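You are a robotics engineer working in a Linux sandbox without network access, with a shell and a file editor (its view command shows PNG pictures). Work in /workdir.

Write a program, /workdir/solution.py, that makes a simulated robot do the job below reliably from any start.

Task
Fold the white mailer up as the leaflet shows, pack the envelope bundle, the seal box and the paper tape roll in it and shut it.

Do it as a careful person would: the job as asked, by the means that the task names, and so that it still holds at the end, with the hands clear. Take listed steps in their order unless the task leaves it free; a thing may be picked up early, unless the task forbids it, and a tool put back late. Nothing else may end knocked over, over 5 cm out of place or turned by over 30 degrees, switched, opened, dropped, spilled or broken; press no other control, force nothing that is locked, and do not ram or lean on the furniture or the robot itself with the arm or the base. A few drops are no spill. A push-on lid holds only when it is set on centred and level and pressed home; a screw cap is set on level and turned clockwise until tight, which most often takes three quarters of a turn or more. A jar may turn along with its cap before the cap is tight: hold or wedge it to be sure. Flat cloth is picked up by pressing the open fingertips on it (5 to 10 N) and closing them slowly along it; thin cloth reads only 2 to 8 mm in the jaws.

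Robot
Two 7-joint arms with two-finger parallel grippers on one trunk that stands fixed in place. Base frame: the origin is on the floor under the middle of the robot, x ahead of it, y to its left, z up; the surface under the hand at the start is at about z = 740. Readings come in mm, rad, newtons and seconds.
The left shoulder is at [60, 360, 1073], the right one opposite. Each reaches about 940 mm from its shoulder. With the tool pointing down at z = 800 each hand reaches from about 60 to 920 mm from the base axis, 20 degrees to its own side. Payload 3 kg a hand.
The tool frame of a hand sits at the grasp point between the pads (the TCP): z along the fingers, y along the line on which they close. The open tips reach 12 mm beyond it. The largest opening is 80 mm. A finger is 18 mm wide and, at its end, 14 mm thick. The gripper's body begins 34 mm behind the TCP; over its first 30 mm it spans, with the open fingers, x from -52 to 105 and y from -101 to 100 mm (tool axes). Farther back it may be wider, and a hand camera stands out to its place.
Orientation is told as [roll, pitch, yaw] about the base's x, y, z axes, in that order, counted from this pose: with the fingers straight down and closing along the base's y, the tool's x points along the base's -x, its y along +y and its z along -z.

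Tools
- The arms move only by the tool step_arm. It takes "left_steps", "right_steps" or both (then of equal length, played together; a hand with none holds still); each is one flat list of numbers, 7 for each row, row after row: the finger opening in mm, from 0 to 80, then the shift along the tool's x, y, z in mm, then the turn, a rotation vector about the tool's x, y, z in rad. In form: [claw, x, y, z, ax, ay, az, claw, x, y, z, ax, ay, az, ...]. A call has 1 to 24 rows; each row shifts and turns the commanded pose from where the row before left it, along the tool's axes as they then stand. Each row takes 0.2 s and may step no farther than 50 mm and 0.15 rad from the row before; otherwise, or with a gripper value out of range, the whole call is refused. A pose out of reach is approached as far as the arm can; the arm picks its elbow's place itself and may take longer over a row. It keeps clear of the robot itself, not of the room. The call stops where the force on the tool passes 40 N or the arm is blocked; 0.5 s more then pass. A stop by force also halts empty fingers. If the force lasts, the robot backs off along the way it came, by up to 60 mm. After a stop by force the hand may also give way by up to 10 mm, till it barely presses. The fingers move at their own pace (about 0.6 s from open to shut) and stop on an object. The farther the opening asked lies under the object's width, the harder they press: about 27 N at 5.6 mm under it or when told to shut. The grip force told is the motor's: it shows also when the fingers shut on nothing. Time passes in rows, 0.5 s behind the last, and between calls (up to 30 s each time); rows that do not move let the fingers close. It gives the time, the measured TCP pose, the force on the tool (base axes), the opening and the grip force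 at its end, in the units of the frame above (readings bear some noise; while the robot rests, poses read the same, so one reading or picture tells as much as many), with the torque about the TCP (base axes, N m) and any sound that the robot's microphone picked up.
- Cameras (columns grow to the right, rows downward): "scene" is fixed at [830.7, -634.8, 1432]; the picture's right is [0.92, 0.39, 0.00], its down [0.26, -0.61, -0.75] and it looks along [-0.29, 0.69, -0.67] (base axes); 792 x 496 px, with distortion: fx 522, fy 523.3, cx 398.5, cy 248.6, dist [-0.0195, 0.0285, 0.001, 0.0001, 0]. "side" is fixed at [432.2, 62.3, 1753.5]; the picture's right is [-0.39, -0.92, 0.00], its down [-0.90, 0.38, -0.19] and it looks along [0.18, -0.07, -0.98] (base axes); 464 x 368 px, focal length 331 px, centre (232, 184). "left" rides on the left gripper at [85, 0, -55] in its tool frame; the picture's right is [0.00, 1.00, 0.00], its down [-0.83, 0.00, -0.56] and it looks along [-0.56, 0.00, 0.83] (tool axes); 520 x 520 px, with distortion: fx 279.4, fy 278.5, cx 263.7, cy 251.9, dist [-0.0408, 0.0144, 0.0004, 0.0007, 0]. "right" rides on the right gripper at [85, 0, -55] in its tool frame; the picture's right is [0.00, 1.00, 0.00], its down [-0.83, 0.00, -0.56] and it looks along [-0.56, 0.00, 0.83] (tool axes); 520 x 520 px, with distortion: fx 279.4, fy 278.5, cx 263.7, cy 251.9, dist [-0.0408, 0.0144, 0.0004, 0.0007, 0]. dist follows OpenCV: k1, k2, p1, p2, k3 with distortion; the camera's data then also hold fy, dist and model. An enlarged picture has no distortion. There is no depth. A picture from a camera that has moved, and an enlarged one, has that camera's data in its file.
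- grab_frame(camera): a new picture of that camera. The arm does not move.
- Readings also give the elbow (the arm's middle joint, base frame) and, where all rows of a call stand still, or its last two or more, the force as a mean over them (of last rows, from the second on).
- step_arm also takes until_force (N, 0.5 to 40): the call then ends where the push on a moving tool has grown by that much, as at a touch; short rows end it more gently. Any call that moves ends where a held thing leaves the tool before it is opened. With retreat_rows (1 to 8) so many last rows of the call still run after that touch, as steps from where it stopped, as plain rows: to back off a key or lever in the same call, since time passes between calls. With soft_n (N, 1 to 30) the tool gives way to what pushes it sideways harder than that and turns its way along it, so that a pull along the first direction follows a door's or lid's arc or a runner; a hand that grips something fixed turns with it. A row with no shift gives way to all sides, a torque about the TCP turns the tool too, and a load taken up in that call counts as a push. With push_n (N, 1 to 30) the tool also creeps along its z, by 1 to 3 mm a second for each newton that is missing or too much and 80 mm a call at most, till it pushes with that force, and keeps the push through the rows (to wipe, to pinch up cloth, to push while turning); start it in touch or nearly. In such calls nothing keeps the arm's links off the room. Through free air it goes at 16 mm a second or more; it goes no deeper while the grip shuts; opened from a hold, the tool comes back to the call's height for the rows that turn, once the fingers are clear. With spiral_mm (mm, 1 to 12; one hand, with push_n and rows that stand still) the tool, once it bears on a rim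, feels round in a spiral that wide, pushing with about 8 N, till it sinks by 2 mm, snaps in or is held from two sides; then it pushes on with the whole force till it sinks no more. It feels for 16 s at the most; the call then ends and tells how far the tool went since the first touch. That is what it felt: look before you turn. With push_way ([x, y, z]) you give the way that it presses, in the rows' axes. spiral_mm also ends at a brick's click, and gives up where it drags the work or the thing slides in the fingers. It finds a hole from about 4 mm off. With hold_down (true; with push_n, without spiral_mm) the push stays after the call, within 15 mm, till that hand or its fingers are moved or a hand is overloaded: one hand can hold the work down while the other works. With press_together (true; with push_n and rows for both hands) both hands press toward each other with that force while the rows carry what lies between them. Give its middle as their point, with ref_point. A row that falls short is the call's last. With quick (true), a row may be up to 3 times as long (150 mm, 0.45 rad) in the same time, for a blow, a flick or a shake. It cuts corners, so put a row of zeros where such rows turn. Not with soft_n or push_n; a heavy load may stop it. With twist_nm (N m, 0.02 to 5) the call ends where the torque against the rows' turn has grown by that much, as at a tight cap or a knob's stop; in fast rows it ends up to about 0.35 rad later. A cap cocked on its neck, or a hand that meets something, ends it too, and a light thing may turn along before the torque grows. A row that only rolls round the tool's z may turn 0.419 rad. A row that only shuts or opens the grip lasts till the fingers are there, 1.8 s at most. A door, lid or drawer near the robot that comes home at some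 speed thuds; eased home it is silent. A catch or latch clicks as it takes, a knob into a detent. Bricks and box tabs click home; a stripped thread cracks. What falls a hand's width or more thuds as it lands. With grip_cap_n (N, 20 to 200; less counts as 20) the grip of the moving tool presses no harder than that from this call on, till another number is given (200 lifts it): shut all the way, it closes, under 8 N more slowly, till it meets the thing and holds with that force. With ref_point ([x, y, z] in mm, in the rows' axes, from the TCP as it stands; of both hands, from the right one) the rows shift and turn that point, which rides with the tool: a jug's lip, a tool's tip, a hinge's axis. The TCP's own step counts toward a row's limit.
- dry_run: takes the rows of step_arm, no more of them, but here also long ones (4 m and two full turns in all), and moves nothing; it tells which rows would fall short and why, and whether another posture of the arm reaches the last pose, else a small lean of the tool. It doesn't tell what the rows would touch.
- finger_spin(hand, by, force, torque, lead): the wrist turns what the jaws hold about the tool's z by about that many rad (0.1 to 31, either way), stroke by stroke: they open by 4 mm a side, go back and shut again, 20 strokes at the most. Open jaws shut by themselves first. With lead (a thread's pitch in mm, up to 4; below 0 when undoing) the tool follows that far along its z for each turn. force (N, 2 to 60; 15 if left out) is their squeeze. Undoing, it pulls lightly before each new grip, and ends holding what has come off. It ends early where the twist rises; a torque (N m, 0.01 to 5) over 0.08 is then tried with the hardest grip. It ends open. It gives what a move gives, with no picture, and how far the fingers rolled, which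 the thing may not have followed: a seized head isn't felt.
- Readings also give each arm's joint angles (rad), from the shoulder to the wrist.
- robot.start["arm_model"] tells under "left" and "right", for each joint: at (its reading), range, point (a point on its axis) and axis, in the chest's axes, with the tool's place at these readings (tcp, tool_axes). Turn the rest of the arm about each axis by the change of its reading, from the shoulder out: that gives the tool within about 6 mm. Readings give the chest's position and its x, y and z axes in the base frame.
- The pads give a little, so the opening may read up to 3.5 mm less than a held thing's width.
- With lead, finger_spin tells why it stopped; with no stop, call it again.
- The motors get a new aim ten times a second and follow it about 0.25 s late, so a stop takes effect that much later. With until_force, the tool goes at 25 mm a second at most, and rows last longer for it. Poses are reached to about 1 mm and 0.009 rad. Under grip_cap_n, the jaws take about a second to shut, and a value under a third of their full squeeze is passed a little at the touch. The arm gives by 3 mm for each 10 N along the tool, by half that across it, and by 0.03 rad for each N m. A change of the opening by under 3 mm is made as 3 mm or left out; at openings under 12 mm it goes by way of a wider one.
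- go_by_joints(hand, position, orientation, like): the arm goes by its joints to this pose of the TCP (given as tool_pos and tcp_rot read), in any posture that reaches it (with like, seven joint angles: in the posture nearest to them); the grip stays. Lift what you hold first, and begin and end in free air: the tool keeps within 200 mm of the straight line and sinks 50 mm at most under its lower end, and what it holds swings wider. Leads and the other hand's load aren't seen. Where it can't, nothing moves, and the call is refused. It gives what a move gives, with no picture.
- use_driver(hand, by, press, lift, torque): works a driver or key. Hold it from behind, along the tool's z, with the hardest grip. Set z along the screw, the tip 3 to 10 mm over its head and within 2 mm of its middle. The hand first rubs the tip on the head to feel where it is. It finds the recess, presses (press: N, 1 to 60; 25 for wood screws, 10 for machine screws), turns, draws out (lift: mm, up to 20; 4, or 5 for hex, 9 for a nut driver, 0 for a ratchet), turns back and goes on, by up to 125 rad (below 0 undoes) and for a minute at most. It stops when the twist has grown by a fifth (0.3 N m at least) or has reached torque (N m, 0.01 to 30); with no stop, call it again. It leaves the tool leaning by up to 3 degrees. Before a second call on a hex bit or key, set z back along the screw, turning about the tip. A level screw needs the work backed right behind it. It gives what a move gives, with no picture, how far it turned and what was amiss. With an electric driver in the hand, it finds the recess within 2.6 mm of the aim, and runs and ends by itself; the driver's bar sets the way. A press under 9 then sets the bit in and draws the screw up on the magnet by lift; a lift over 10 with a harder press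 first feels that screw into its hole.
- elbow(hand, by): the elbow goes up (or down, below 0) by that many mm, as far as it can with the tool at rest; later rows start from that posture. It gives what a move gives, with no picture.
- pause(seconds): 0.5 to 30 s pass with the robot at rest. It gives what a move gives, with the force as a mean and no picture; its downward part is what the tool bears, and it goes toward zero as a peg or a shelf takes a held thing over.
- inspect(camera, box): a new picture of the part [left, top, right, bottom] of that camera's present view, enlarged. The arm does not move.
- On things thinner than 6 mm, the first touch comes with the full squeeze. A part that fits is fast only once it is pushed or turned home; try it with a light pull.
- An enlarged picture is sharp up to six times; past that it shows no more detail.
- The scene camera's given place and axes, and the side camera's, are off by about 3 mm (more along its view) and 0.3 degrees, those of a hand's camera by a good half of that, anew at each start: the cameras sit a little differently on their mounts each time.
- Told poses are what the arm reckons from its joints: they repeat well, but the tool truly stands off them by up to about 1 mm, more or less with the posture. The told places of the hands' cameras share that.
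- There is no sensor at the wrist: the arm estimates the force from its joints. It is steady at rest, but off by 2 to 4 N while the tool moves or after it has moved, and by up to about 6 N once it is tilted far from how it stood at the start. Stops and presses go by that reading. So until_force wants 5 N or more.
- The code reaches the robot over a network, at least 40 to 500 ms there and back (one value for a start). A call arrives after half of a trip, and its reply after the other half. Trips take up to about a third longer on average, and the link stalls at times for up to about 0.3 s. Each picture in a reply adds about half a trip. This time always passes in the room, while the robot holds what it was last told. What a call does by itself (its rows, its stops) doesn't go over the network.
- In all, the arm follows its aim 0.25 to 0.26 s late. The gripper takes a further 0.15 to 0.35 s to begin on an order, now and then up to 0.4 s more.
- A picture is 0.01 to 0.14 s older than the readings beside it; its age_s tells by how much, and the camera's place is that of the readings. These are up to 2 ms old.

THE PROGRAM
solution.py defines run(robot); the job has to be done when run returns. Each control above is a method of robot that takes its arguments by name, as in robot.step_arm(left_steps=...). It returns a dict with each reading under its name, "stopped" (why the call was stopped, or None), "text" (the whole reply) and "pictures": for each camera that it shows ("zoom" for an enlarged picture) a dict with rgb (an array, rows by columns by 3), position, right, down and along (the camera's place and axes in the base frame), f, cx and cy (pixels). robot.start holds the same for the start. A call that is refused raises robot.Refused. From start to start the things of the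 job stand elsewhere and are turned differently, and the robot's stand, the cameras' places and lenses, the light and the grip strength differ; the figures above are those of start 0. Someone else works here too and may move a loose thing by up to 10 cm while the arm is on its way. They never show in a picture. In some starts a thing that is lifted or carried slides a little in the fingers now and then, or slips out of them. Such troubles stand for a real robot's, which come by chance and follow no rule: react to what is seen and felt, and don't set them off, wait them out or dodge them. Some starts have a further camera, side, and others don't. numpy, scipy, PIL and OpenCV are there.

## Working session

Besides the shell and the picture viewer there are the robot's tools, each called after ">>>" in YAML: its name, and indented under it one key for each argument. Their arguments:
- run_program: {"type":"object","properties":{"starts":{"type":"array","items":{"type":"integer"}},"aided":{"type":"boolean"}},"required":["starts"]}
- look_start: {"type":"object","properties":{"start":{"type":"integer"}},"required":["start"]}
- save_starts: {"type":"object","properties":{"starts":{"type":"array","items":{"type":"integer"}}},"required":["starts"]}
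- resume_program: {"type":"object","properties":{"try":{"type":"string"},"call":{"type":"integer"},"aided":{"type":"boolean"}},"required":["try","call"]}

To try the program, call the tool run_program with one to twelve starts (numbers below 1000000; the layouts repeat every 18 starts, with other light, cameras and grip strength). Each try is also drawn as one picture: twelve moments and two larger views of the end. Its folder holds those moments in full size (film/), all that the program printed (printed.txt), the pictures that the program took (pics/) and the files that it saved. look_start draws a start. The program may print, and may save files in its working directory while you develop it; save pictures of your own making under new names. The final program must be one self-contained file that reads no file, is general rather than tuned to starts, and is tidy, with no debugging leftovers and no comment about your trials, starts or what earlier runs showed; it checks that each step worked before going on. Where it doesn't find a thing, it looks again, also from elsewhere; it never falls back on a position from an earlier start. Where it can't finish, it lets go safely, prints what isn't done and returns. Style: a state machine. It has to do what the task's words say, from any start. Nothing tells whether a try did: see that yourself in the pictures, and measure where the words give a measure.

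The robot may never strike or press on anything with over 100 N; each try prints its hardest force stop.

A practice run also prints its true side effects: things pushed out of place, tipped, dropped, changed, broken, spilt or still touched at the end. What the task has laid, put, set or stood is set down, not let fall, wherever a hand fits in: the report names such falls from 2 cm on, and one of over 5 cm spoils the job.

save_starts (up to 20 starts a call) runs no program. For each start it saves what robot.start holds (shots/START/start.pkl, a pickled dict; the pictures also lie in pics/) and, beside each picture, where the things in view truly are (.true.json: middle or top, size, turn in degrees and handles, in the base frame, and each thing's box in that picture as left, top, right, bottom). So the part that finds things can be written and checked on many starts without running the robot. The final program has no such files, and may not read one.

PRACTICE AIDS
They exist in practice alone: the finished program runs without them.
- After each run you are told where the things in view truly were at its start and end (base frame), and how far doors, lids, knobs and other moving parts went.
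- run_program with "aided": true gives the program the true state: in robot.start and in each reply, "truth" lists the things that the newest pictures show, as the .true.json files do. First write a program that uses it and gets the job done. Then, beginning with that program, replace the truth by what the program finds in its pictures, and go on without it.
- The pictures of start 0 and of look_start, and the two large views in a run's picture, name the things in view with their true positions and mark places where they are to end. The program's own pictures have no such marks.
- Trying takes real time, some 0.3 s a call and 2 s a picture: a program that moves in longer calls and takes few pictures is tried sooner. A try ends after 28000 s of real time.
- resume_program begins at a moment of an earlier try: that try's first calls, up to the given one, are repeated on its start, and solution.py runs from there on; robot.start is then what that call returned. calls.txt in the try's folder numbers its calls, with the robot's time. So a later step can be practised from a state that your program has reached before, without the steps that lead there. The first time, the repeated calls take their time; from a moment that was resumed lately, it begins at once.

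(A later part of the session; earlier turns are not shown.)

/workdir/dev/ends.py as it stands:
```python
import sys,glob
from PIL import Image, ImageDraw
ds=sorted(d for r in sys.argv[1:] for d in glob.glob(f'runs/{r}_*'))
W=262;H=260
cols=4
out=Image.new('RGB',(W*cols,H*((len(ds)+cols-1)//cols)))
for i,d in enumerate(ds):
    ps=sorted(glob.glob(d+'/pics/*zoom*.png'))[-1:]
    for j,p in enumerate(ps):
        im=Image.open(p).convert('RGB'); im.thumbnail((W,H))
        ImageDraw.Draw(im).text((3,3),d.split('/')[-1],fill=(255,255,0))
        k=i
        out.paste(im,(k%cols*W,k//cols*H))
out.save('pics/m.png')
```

View /workdir/pics/m2.png

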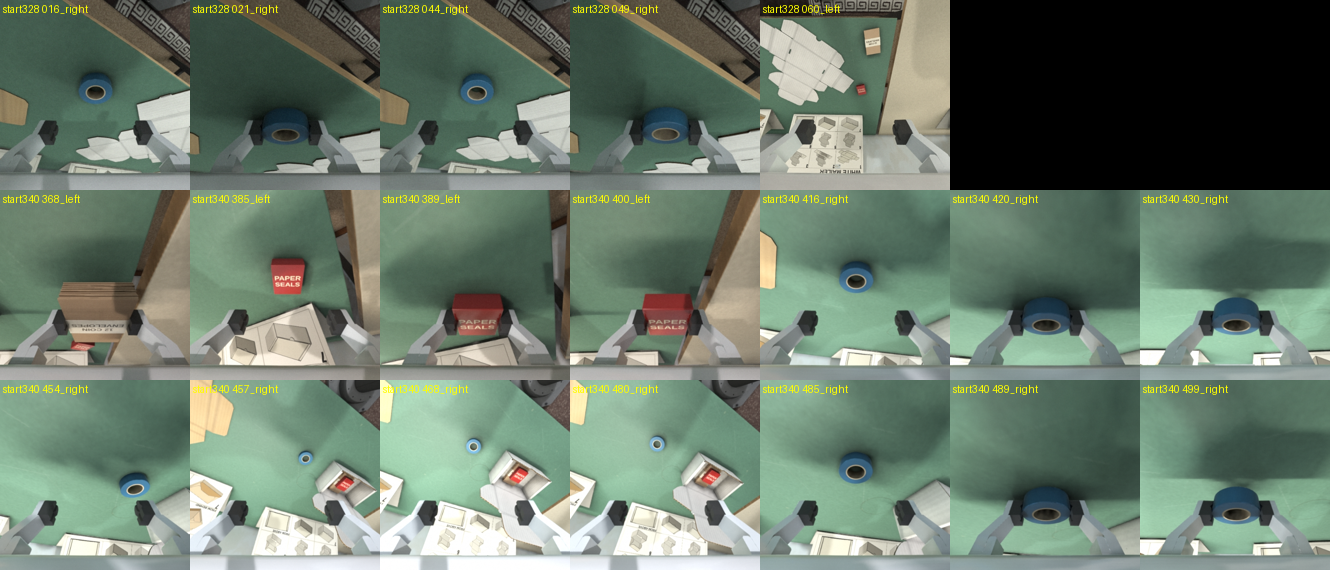

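>>> run_program:
  starts: [4242,16180,50021,123457,600613,867530]

```text
start 4242: the program ran to its end; ended at 959 s after 475 calls; force stops 1, the hardest at 40 N; side effects: none; picture: runs/075_start4242/film.png
truly, at the start (base frame, mm): white mailer middle [567.0, 32.0, 741.0], turned -128.0 degrees; envelope bundle middle [595.0, 348.0, 748.0], turned -17.0 degrees; white mailer inside top [570.0, 30.0, 743.0], turned -128.0 degrees; seal box middle [820.0, 283.0, 748.0], turned -111.0 degrees; paper tape roll middle [651.0, -276.0, 748.0], turned -28.0 degrees; white mailer right back ear middle [569.0, -99.0, 741.0], turned to 0.0 degrees (shut 90.0, open 0.0); white mailer right lid wing middle [639.0, -143.0, 741.0], turned to 0.0 degrees (shut 90.0, open 0.0); white mailer right inner wall middle [455.0, -113.0, 741.0], turned to -0.0 degrees (shut 90.0, open 0.0); white mailer right wall top middle [476.0, -86.0, 741.0], turned to -0.0 degrees (shut 90.0, open 0.0); white mailer right outer wall middle [497.0, -59.0, 741.0], turned to -0.0 degrees (shut 90.0, open 0.0); gusset envelope left flap middle [600.0, -380.0, 741.0], turned to -0.0 degrees (shut 90.0, open 0.0); white mailer lid middle [697.0, -68.0, 741.0], turned to -0.0 degrees (shut 90.0, open 0.0); white mailer back wall middle [633.0, -19.0, 741.0], turned to -0.0 degrees (shut 90.0, open 0.0); gusset envelope left gusset middle [600.0, -410.0, 741.0], turned to -0.0 degrees (shut 90.0, open 0.0); white mailer tuck flap middle [759.0, -116.0, 741.0], turned to -0.0 degrees (shut 90.0, open 0.0); white mailer right front ear middle [440.0, 1.0, 741.0], turned to -0.0 degrees (shut 90.0, open 0.0)
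truly, at the end (base frame, mm): white mailer middle [533.0, 45.0, 741.0], turned -86.0 degrees; envelope bundle middle [537.0, 45.0, 751.0], turned 94.0 degrees; white mailer inside top [537.0, 45.0, 743.0], turned -86.0 degrees; seal box middle [528.0, 43.0, 768.0], turned -86.0 degrees; paper tape roll middle [529.0, 45.0, 784.0], turned -55.0 degrees; gusset envelope left flap middle [600.0, -380.0, 741.0], turned to -0.0 degrees (shut 90.0, open 0.0); white mailer left wall top middle [527.0, 125.0, 805.0], turned to 89.3 degrees (shut 90.0, open 0.0); gusset envelope left gusset middle [600.0, -410.0, 741.0], turned to -0.0 degrees (shut 90.0, open 0.0); white mailer right wall top middle [539.0, -35.0, 805.0], turned to 87.2 degrees (shut 90.0, open 0.0); gusset envelope bottom flap middle [483.0, -500.0, 741.0], turned to 0.0 degrees (shut 90.0, open 0.0); white mailer right front ear middle [509.0, -37.0, 772.0], turned to 89.4 degrees (shut 90.0, open 0.0); white mailer left front ear middle [498.0, 123.0, 772.0], turned to 89.4 degrees (shut 90.0, open 0.0); white mailer left outer wall middle [527.0, 129.0, 773.0], turned to 89.6 degrees (shut 90.0, open 0.0); white mailer right outer wall middle [539.0, -38.0, 773.0], turned to 89.6 degrees (shut 90.0, open 0.0); white mailer left inner wall middle [528.0, 121.0, 774.0], turned to 90.0 degrees (shut 90.0, open 0.0); gusset envelope bottom gusset middle [531.0, -500.0, 741.0], turned to 0.0 degrees (shut 90.0, open 0.0)
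truly, parts that move: white mailer right back ear turns from 90 (shut) to 0 (open) degrees: 0 at the start, -40.9 to 149.4 on the way, 89.5 at the end; white mailer right lid wing turns from 90 (shut) to 0 (open) degrees: 0 at the start, 0 to 169.9 on the way, 98 at the end; white mailer right inner wall turns from 90 (shut) to 0 (open) degrees: -0 at the start, -0.8 to 111.6 on the way, 92.1 at the end; white mailer right wall top turns from 90 (shut) to 0 (open) degrees: -0 at the start, -0.3 to 89.4 on the way, 87.2 at the end; white mailer right outer wall turns from 90 (shut) to 0 (open) degrees: -0 at the start, -1.2 to 90.4 on the way, 89.6 at the end; gusset envelope left flap turns from 90 (shut) to 0 (open) degrees: -0 at the start, -0 to -0 on the way, -0 at the end; white mailer lid turns from 90 (shut) to 0 (open) degrees: -0 at the start, -42.2 to 91.5 on the way, 91.5 at the end; white mailer back wall turns from 90 (shut) to 0 (open) degrees: -0 at the start, -0 to 151.4 on the way, 91.1 at the end
The mailer is folded, packed and shut.

start 16180: the program ran to its end; ended at 1092 s after 493 calls; force stops 1, the hardest at 40 N; side effects: none; picture: runs/075_start16180/film.png
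truly, at the start (base frame, mm): white mailer middle [487.0, -138.0, 741.0], turned -109.0 degrees; envelope bundle middle [412.0, 116.0, 748.0], turned 177.0 degrees; white mailer inside top [490.0, -139.0, 743.0], turned -109.0 degrees; seal box middle [730.0, 36.0, 748.0], turned 51.0 degrees; paper tape roll middle [500.0, -406.0, 748.0], turned -107.0 degrees; white mailer right inner wall middle [428.0, -312.0, 741.0], turned to -0.0 degrees (shut 90.0, open 0.0); white mailer right back ear middle [531.0, -261.0, 741.0], turned to 0.0 degrees (shut 90.0, open 0.0); white mailer right wall top middle [439.0, -280.0, 741.0], turned to -0.0 degrees (shut 90.0, open 0.0); white mailer right outer wall middle [450.0, -247.0, 741.0], turned to -0.0 degrees (shut 90.0, open 0.0); white mailer right lid wing middle [612.0, -281.0, 741.0], turned to 0.0 degrees (shut 90.0, open 0.0); white mailer left inner wall middle [546.0, 36.0, 741.0], turned to -0.0 degrees (shut 90.0, open 0.0); white mailer left wall top middle [535.0, 4.0, 741.0], turned to -0.0 degrees (shut 90.0, open 0.0); white mailer left front ear middle [442.0, -15.0, 741.0], turned to -0.0 degrees (shut 90.0, open 0.0); white mailer left outer wall middle [524.0, -29.0, 741.0], turned to -0.0 degrees (shut 90.0, open 0.0); white mailer right front ear middle [376.0, -209.0, 741.0], turned to -0.0 degrees (shut 90.0, open 0.0); white mailer back wall middle [565.0, -165.0, 741.0], turned to -0.0 degrees (shut 90.0, open 0.0)
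truly, at the end (base frame, mm): white mailer middle [535.0, -87.0, 741.0], turned -94.0 degrees; envelope bundle middle [541.0, -88.0, 751.0], turned -95.0 degrees; white mailer inside top [539.0, -87.0, 743.0], turned -94.0 degrees; seal box middle [529.0, -91.0, 768.0], turned 86.0 degrees; paper tape roll middle [532.0, -86.0, 784.0], turned -141.0 degrees; gusset envelope left flap middle [549.0, -531.0, 741.0], turned to -0.0 degrees (shut 90.0, open 0.0); gusset envelope left gusset middle [549.0, -560.0, 741.0], turned to -0.0 degrees (shut 90.0, open 0.0); white mailer right wall top middle [529.0, -167.0, 805.0], turned to 87.0 degrees (shut 90.0, open 0.0); white mailer left wall top middle [541.0, -7.0, 805.0], turned to 88.7 degrees (shut 90.0, open 0.0); white mailer left front ear middle [512.0, -5.0, 772.0], turned to 89.4 degrees (shut 90.0, open 0.0); white mailer right front ear middle [500.0, -164.0, 772.0], turned to 89.4 degrees (shut 90.0, open 0.0); white mailer right outer wall middle [529.0, -170.0, 773.0], turned to 89.6 degrees (shut 90.0, open 0.0); white mailer left outer wall middle [542.0, -3.0, 773.0], turned to 89.6 degrees (shut 90.0, open 0.0); white mailer right inner wall middle [530.0, -163.0, 774.0], turned to 92.4 degrees (shut 90.0, open 0.0); white mailer right lid wing middle [532.0, -157.0, 779.0], turned to 94.9 degrees (shut 90.0, open 0.0); white mailer left inner wall middle [541.0, -10.0, 774.0], turned to 90.6 degrees (shut 90.0, open 0.0)
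truly, parts that move: white mailer right inner wall turns from 90 (shut) to 0 (open) degrees: -0 at the start, -0.8 to 110.2 on the way, 92.4 at the end; white mailer right back ear turns from 90 (shut) to 0 (open) degrees: 0 at the start, -42.2 to 148.4 on the way, 89.5 at the end; white mailer right wall top turns from 90 (shut) to 0 (open) degrees: -0 at the start, -0.7 to 89.9 on the way, 87 at the end; white mailer right outer wall turns from 90 (shut) to 0 (open) degrees: -0 at the start, -0.3 to 90.4 on the way, 89.6 at the end; white mailer right lid wing turns from 90 (shut) to 0 (open) degrees: 0 at the start, 0 to 166.7 on the way, 94.9 at the end; white mailer left inner wall turns from 90 (shut) to 0 (open) degrees: -0 at the start, -1.6 to 110.4 on the way, 90.6 at the end; white mailer left wall top turns from 90 (shut) to 0 (open) degrees: -0 at the start, -0 to 90.2 on the way, 88.7 at the end; white mailer left front ear turns from 90 (shut) to 0 (open) degrees: -0 at the start, -15.8 to 153.1 on the way, 89.4 at the end
The mailer is folded, packed and shut.

start 50021: the program ran to its end; ended at 998 s after 520 calls; force stops 1, the hardest at 40 N; side effects: none; picture: runs/075_start50021/film.png
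truly, at the start (base frame, mm): white mailer middle [572.0, 23.0, 741.0], turned -152.0 degrees; envelope bundle middle [470.0, 266.0, 748.0], turned -104.0 degrees; white mailer inside top [574.0, 19.0, 743.0], turned -152.0 degrees; seal box middle [652.0, 338.0, 748.0], turned 103.0 degrees; paper tape roll middle [488.0, -201.0, 748.0], turned 173.0 degrees; white mailer right lid wing middle [566.0, -167.0, 741.0], turned to 0.0 degrees (shut 90.0, open 0.0); white mailer lid middle [650.0, -122.0, 741.0], turned to -0.0 degrees (shut 90.0, open 0.0); white mailer right back ear middle [520.0, -98.0, 741.0], turned to 0.0 degrees (shut 90.0, open 0.0); white mailer tuck flap middle [687.0, -190.0, 741.0], turned to -0.0 degrees (shut 90.0, open 0.0); white mailer back wall middle [611.0, -50.0, 741.0], turned to -0.0 degrees (shut 90.0, open 0.0); gusset envelope left flap middle [550.0, -330.0, 741.0], turned to -0.0 degrees (shut 90.0, open 0.0); white mailer right outer wall middle [471.0, -32.0, 741.0], turned to -0.0 degrees (shut 90.0, open 0.0); white mailer left lid wing middle [734.0, -77.0, 741.0], turned to 0.0 degrees (shut 90.0, open 0.0); white mailer right wall top middle [440.0, -48.0, 741.0], turned to -0.0 degrees (shut 90.0, open 0.0); gusset envelope left gusset middle [550.0, -360.0, 741.0], turned to -0.0 degrees (shut 90.0, open 0.0); white mailer right inner wall middle [410.0, -64.0, 741.0], turned to -0.0 degrees (shut 90.0, open 0.0)
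truly, at the end (base frame, mm): white mailer middle [537.0, 24.0, 741.0], turned -89.0 degrees; envelope bundle middle [542.0, 23.0, 751.0], turned -89.0 degrees; white mailer inside top [541.0, 24.0, 743.0], turned -89.0 degrees; seal box middle [532.0, 23.0, 768.0], turned 91.0 degrees; paper tape roll middle [533.0, 23.0, 784.0], turned 144.0 degrees; gusset envelope left flap middle [550.0, -330.0, 741.0], turned to -0.0 degrees (shut 90.0, open 0.0); gusset envelope left gusset middle [550.0, -360.0, 741.0], turned to -0.0 degrees (shut 90.0, open 0.0); gusset envelope bottom flap middle [433.0, -450.0, 741.0], turned to 0.0 degrees (shut 90.0, open 0.0); gusset envelope bottom gusset middle [481.0, -450.0, 741.0], turned to 0.0 degrees (shut 90.0, open 0.0); gusset envelope middle [550.0, -450.0, 741.0], turned -90.0 degrees; white mailer left wall top middle [535.0, 104.0, 805.0], turned to 88.9 degrees (shut 90.0, open 0.0); white mailer right wall top middle [538.0, -57.0, 805.0], turned to 87.1 degrees (shut 90.0, open 0.0); white mailer right front ear middle [509.0, -57.0, 772.0], turned to 89.4 degrees (shut 90.0, open 0.0); white mailer left front ear middle [506.0, 103.0, 772.0], turned to 89.4 degrees (shut 90.0, open 0.0); gusset envelope top gusset middle [619.0, -450.0, 741.0], turned to 0.0 degrees (shut 90.0, open 0.0); white mailer left outer wall middle [535.0, 107.0, 773.0], turned to 89.6 degrees (shut 90.0, open 0.0)
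truly, parts that move: white mailer right lid wing turns from 90 (shut) to 0 (open) degrees: 0 at the start, 0 to 169.1 on the way, 97.5 at the end; white mailer lid turns from 90 (shut) to 0 (open) degrees: -0 at the start, -42.5 to 91.5 on the way, 91.5 at the end; white mailer right back ear turns from 90 (shut) to 0 (open) degrees: 0 at the start, -38.8 to 149 on the way, 89.5 at the end; white mailer tuck flap turns from 90 (shut) to 0 (open) degrees: -0 at the start, -1.6 to 115.7 on the way, 88.1 at the end; white mailer back wall turns from 90 (shut) to 0 (open) degrees: -0 at the start, -0 to 150.9 on the way, 91.1 at the end; gusset envelope left flap turns from 90 (shut) to 0 (open) degrees: -0 at the start, -0 to -0 on the way, -0 at the end; white mailer right outer wall turns from 90 (shut) to 0 (open) degrees: -0 at the start, -0.5 to 90.4 on the way, 89.6 at the end; white mailer left lid wing turns from 90 (shut) to 0 (open) degrees: 0 at the start, 0 to 170.8 on the way, 96.5 at the end
The mailer is folded, packed and shut.

start 123457: the program ran to its end; ended at 900 s after 471 calls; force stops 0; side effects: none; picture: runs/075_start123457/film.png
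truly, at the start (base frame, mm): white mailer middle [549.0, -2.0, 741.0], turned -176.0 degrees; envelope bundle middle [413.0, 169.0, 748.0], turned -172.0 degrees; white mailer inside top [549.0, -6.0, 743.0], turned -176.0 degrees; seal box middle [583.0, 182.0, 748.0], turned -23.0 degrees; paper tape roll middle [428.0, -396.0, 748.0], turned 153.0 degrees; white mailer right front ear middle [441.0, 72.0, 741.0], turned to -0.0 degrees (shut 90.0, open 0.0); white mailer front wall middle [543.0, 80.0, 741.0], turned to 0.0 degrees (shut 90.0, open 0.0); white mailer left front ear middle [646.0, 86.0, 741.0], turned to -0.0 degrees (shut 90.0, open 0.0); white mailer tuck flap middle [564.0, -244.0, 741.0], turned to -0.0 degrees (shut 90.0, open 0.0); white mailer right outer wall middle [434.0, -10.0, 741.0], turned to -0.0 degrees (shut 90.0, open 0.0); white mailer right wall top middle [399.0, -12.0, 741.0], turned to -0.0 degrees (shut 90.0, open 0.0); white mailer right inner wall middle [365.0, -14.0, 741.0], turned to -0.0 degrees (shut 90.0, open 0.0); white mailer lid middle [559.0, -166.0, 741.0], turned to -0.0 degrees (shut 90.0, open 0.0); white mailer left lid wing middle [654.0, -160.0, 741.0], turned to 0.0 degrees (shut 90.0, open 0.0); white mailer right lid wing middle [464.0, -173.0, 741.0], turned to 0.0 degrees (shut 90.0, open 0.0); gusset envelope left flap middle [549.0, -481.0, 741.0], turned to -0.0 degrees (shut 90.0, open 0.0)
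truly, at the end (base frame, mm): white mailer middle [542.0, -109.0, 741.0], turned -91.0 degrees; envelope bundle middle [547.0, -108.0, 751.0], turned -90.0 degrees; white mailer inside top [546.0, -109.0, 743.0], turned -91.0 degrees; seal box middle [535.0, -108.0, 768.0], turned -1.0 degrees; paper tape roll middle [538.0, -108.0, 784.0], turned 121.0 degrees; gusset envelope left flap middle [549.0, -481.0, 741.0], turned to -0.0 degrees (shut 90.0, open 0.0); gusset envelope left gusset middle [549.0, -510.0, 741.0], turned to -0.0 degrees (shut 90.0, open 0.0); gusset envelope bottom flap middle [433.0, -600.0, 741.0], turned to 0.0 degrees (shut 90.0, open 0.0); gusset envelope bottom gusset middle [481.0, -600.0, 741.0], turned to 0.0 degrees (shut 90.0, open 0.0); gusset envelope middle [549.0, -600.0, 741.0], turned -90.0 degrees; white mailer right wall top middle [540.0, -189.0, 805.0], turned to 87.7 degrees (shut 90.0, open 0.0); white mailer left wall top middle [544.0, -28.0, 805.0], turned to 88.3 degrees (shut 90.0, open 0.0); white mailer right front ear middle [511.0, -188.0, 772.0], turned to 89.4 degrees (shut 90.0, open 0.0); white mailer left front ear middle [514.0, -28.0, 772.0], turned to 89.4 degrees (shut 90.0, open 0.0); white mailer right outer wall middle [540.0, -192.0, 773.0], turned to 89.6 degrees (shut 90.0, open 0.0); white mailer left outer wall middle [544.0, -25.0, 773.0], turned to 89.6 degrees (shut 90.0, open 0.0)
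truly, parts that move: white mailer right front ear turns from 90 (shut) to 0 (open) degrees: -0 at the start, -17.3 to 153.2 on the way, 89.4 at the end; white mailer front wall turns from 90 (shut) to 0 (open) degrees: 0 at the start, 0 to 144.3 on the way, 89.3 at the end; white mailer left front ear turns from 90 (shut) to 0 (open) degrees: -0 at the start, -17.3 to 155.4 on the way, 89.4 at the end; white mailer tuck flap turns from 90 (shut) to 0 (open) degrees: -0 at the start, -1.4 to 119.6 on the way, 88.1 at the end; white mailer right outer wall turns from 90 (shut) to 0 (open) degrees: -0 at the start, -0.5 to 90.4 on the way, 89.6 at the end; white mailer right wall top turns from 90 (shut) to 0 (open) degrees: -0 at the start, -0.7 to 89.5 on the way, 87.7 at the end; white mailer right inner wall turns from 90 (shut) to 0 (open) degrees: -0 at the start, -0.7 to 110.9 on the way, 91.6 at the end; white mailer lid turns from 90 (shut) to 0 (open) degrees: -0 at the start, -43 to 91.5 on the way, 91.4 at the end
The mailer is folded, packed and shut.

start 600613: the program ran to its end; ended at 1113 s after 502 calls; force stops 3, the hardest at 40 N; side effects: none; picture: runs/075_start600613/film.png
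truly, at the start (base frame, mm): white mailer middle [560.0, -76.0, 741.0], turned 43.0 degrees; envelope bundle middle [451.0, 211.0, 748.0], turned -114.0 degrees; white mailer inside top [557.0, -73.0, 743.0], turned 43.0 degrees; seal box middle [650.0, 170.0, 748.0], turned 24.0 degrees; paper tape roll middle [547.0, -310.0, 748.0], turned 22.0 degrees; white mailer left front ear middle [540.0, -206.0, 741.0], turned to -0.0 degrees (shut 90.0, open 0.0); white mailer right lid wing middle [518.0, 109.0, 741.0], turned to 0.0 degrees (shut 90.0, open 0.0); white mailer left wall top middle [450.0, -178.0, 741.0], turned to -0.0 degrees (shut 90.0, open 0.0); white mailer left inner wall middle [425.0, -201.0, 741.0], turned to -0.0 degrees (shut 90.0, open 0.0); white mailer left outer wall middle [476.0, -155.0, 741.0], turned to -0.0 degrees (shut 90.0, open 0.0); white mailer right back ear middle [580.0, 53.0, 741.0], turned to 0.0 degrees (shut 90.0, open 0.0); white mailer right inner wall middle [695.0, 49.0, 741.0], turned to -0.0 degrees (shut 90.0, open 0.0); white mailer front wall middle [616.0, -137.0, 741.0], turned to 0.0 degrees (shut 90.0, open 0.0); white mailer right wall top middle [670.0, 26.0, 741.0], turned to -0.0 degrees (shut 90.0, open 0.0); white mailer right outer wall middle [644.0, 2.0, 741.0], turned to -0.0 degrees (shut 90.0, open 0.0); gusset envelope left flap middle [550.0, -480.0, 741.0], turned to -0.0 degrees (shut 90.0, open 0.0)
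truly, at the end (base frame, mm): white mailer middle [540.0, -123.0, 741.0], turned -92.0 degrees; envelope bundle middle [545.0, -123.0, 751.0], turned -92.0 degrees; white mailer inside top [544.0, -124.0, 743.0], turned -92.0 degrees; seal box middle [535.0, -124.0, 768.0], turned 87.0 degrees; paper tape roll middle [537.0, -123.0, 784.0], turned 20.0 degrees; gusset envelope left flap middle [550.0, -480.0, 741.0], turned to -0.0 degrees (shut 90.0, open 0.0); gusset envelope left gusset middle [550.0, -510.0, 741.0], turned to -0.0 degrees (shut 90.0, open 0.0); gusset envelope bottom flap middle [433.0, -600.0, 741.0], turned to 0.0 degrees (shut 90.0, open 0.0); gusset envelope bottom gusset middle [481.0, -600.0, 741.0], turned to 0.0 degrees (shut 90.0, open 0.0); gusset envelope middle [550.0, -600.0, 741.0], turned -90.0 degrees; white mailer right wall top middle [538.0, -204.0, 804.0], turned to 91.5 degrees (shut 90.0, open 0.0); white mailer left wall top middle [543.0, -43.0, 805.0], turned to 86.8 degrees (shut 90.0, open 0.0); white mailer right front ear middle [508.0, -203.0, 772.0], turned to 89.4 degrees (shut 90.0, open 0.0); white mailer left front ear middle [514.0, -42.0, 772.0], turned to 89.4 degrees (shut 90.0, open 0.0); gusset envelope top gusset middle [619.0, -600.0, 741.0], turned to 0.0 degrees (shut 90.0, open 0.0); white mailer right outer wall middle [538.0, -207.0, 773.0], turned to 89.6 degrees (shut 90.0, open 0.0)
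truly, parts that move: white mailer left front ear turns from 90 (shut) to 0 (open) degrees: -0 at the start, -14.7 to 153.3 on the way, 89.4 at the end; white mailer right lid wing turns from 90 (shut) to 0 (open) degrees: 0 at the start, 0 to 165.5 on the way, 95.1 at the end; white mailer left wall top turns from 90 (shut) to 0 (open) degrees: -0 at the start, -0.7 to 88.5 on the way, 86.8 at the end; white mailer left inner wall turns from 90 (shut) to 0 (open) degrees: -0 at the start, -0.8 to 111.6 on the way, 92.5 at the end; white mailer left outer wall turns from 90 (shut) to 0 (open) degrees: -0 at the start, -0.8 to 90.4 on the way, 89.6 at the end; white mailer right back ear turns from 90 (shut) to 0 (open) degrees: 0 at the start, -38.8 to 155.2 on the way, 89.5 at the end; white mailer right inner wall turns from 90 (shut) to 0 (open) degrees: -0 at the start, -0.7 to 110.9 on the way, 87.8 at the end; white mailer front wall turns from 90 (shut) to 0 (open) degrees: 0 at the start, 0 to 143.6 on the way, 89.3 at the end
The mailer is folded, packed and shut.

start 867530: the program ran to its end; ended at 1236 s after 517 calls; force stops 1, the hardest at 40 N; side effects: none; picture: runs/075_start867530/film.png
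truly, at the start (base frame, mm): white mailer middle [558.0, -101.0, 741.0], turned -93.0 degrees; envelope bundle middle [657.0, 190.0, 748.0], turned -80.0 degrees; white mailer inside top [562.0, -101.0, 743.0], turned -93.0 degrees; seal box middle [758.0, 138.0, 748.0], turned 129.0 degrees; paper tape roll middle [695.0, -286.0, 748.0], turned 103.0 degrees; white mailer right front ear middle [471.0, -198.0, 741.0], turned to -0.0 degrees (shut 90.0, open 0.0); white mailer right wall top middle [549.0, -250.0, 741.0], turned to -0.0 degrees (shut 90.0, open 0.0); white mailer right inner wall middle [547.0, -284.0, 741.0], turned to -0.0 degrees (shut 90.0, open 0.0); white mailer right outer wall middle [551.0, -215.0, 741.0], turned to -0.0 degrees (shut 90.0, open 0.0); white mailer left inner wall middle [569.0, 83.0, 741.0], turned to -0.0 degrees (shut 90.0, open 0.0); white mailer left wall top middle [567.0, 49.0, 741.0], turned to -0.0 degrees (shut 90.0, open 0.0); white mailer front wall middle [476.0, -96.0, 741.0], turned to 0.0 degrees (shut 90.0, open 0.0); white mailer right back ear middle [633.0, -208.0, 741.0], turned to 0.0 degrees (shut 90.0, open 0.0); white mailer left outer wall middle [565.0, 14.0, 741.0], turned to -0.0 degrees (shut 90.0, open 0.0); white mailer left back ear middle [646.0, -3.0, 741.0], turned to 0.0 degrees (shut 90.0, open 0.0); white mailer back wall middle [641.0, -106.0, 741.0], turned to -0.0 degrees (shut 90.0, open 0.0)
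truly, at the end (base frame, mm): white mailer middle [541.0, -168.0, 741.0], turned -92.0 degrees; envelope bundle middle [546.0, -168.0, 751.0], turned -92.0 degrees; white mailer inside top [545.0, -168.0, 743.0], turned -92.0 degrees; seal box middle [537.0, -168.0, 768.0], turned 180.0 degrees; paper tape roll middle [538.0, -167.0, 784.0], turned 73.0 degrees; gusset envelope bottom flap middle [533.0, -600.0, 741.0], turned to 0.0 degrees (shut 90.0, open 0.0); gusset envelope bottom gusset middle [581.0, -600.0, 741.0], turned to 0.0 degrees (shut 90.0, open 0.0); white mailer right wall top middle [538.0, -248.0, 805.0], turned to 89.2 degrees (shut 90.0, open 0.0); white mailer left wall top middle [543.0, -87.0, 805.0], turned to 86.0 degrees (shut 90.0, open 0.0); gusset envelope left gusset middle [649.0, -510.0, 741.0], turned to -0.0 degrees (shut 90.0, open 0.0); gusset envelope left flap middle [649.0, -481.0, 741.0], turned to -0.0 degrees (shut 90.0, open 0.0); white mailer left front ear middle [514.0, -87.0, 772.0], turned to 89.4 degrees (shut 90.0, open 0.0); white mailer right front ear middle [509.0, -247.0, 772.0], turned to 89.4 degrees (shut 90.0, open 0.0); gusset envelope middle [649.0, -600.0, 741.0], turned -90.0 degrees; white mailer right outer wall middle [538.0, -251.0, 773.0], turned to 89.6 degrees (shut 90.0, open 0.0); white mailer left outer wall middle [543.0, -84.0, 773.0], turned to 89.6 degrees (shut 90.0, open 0.0)
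truly, parts that move: white mailer right front ear turns from 90 (shut) to 0 (open) degrees: -0 at the start, -18.6 to 152.8 on the way, 89.4 at the end; white mailer right wall top turns from 90 (shut) to 0 (open) degrees: -0 at the start, -0 to 90.7 on the way, 89.2 at the end; white mailer right inner wall turns from 90 (shut) to 0 (open) degrees: -0 at the start, -0.7 to 108.2 on the way, 90.1 at the end; white mailer right outer wall turns from 90 (shut) to 0 (open) degrees: -0 at the start, -0 to 90.4 on the way, 89.6 at the end; white mailer left inner wall turns from 90 (shut) to 0 (open) degrees: -0 at the start, -0.7 to 114.6 on the way, 93.3 at the end; white mailer left wall top turns from 90 (shut) to 0 (open) degrees: -0 at the start, -0.4 to 88.3 on the way, 86 at the end; white mailer front wall turns from 90 (shut) to 0 (open) degrees: 0 at the start, 0 to 144.8 on the way, 89.3 at the end; white mailer right back ear turns from 90 (shut) to 0 (open) degrees: 0 at the start, -29.2 to 155.1 on the way, 89.5 at the end
The mailer is folded, packed and shut.
```

```bash
cd /workdir; python3 dev/ends.py 075; cmp solution.py runs/075_start4242/solution.py && echo identical
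```

```text
identical
```

View /workdir/pics/m.png

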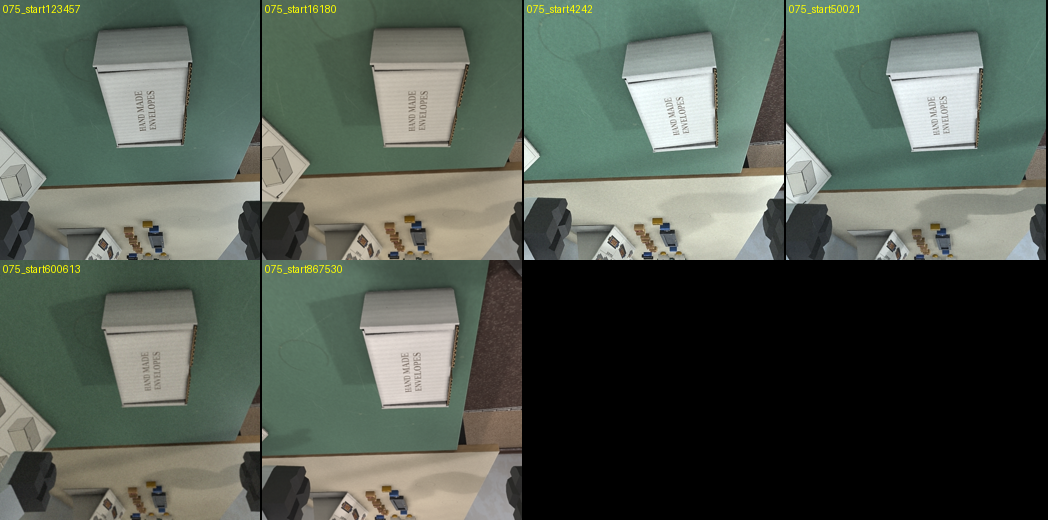

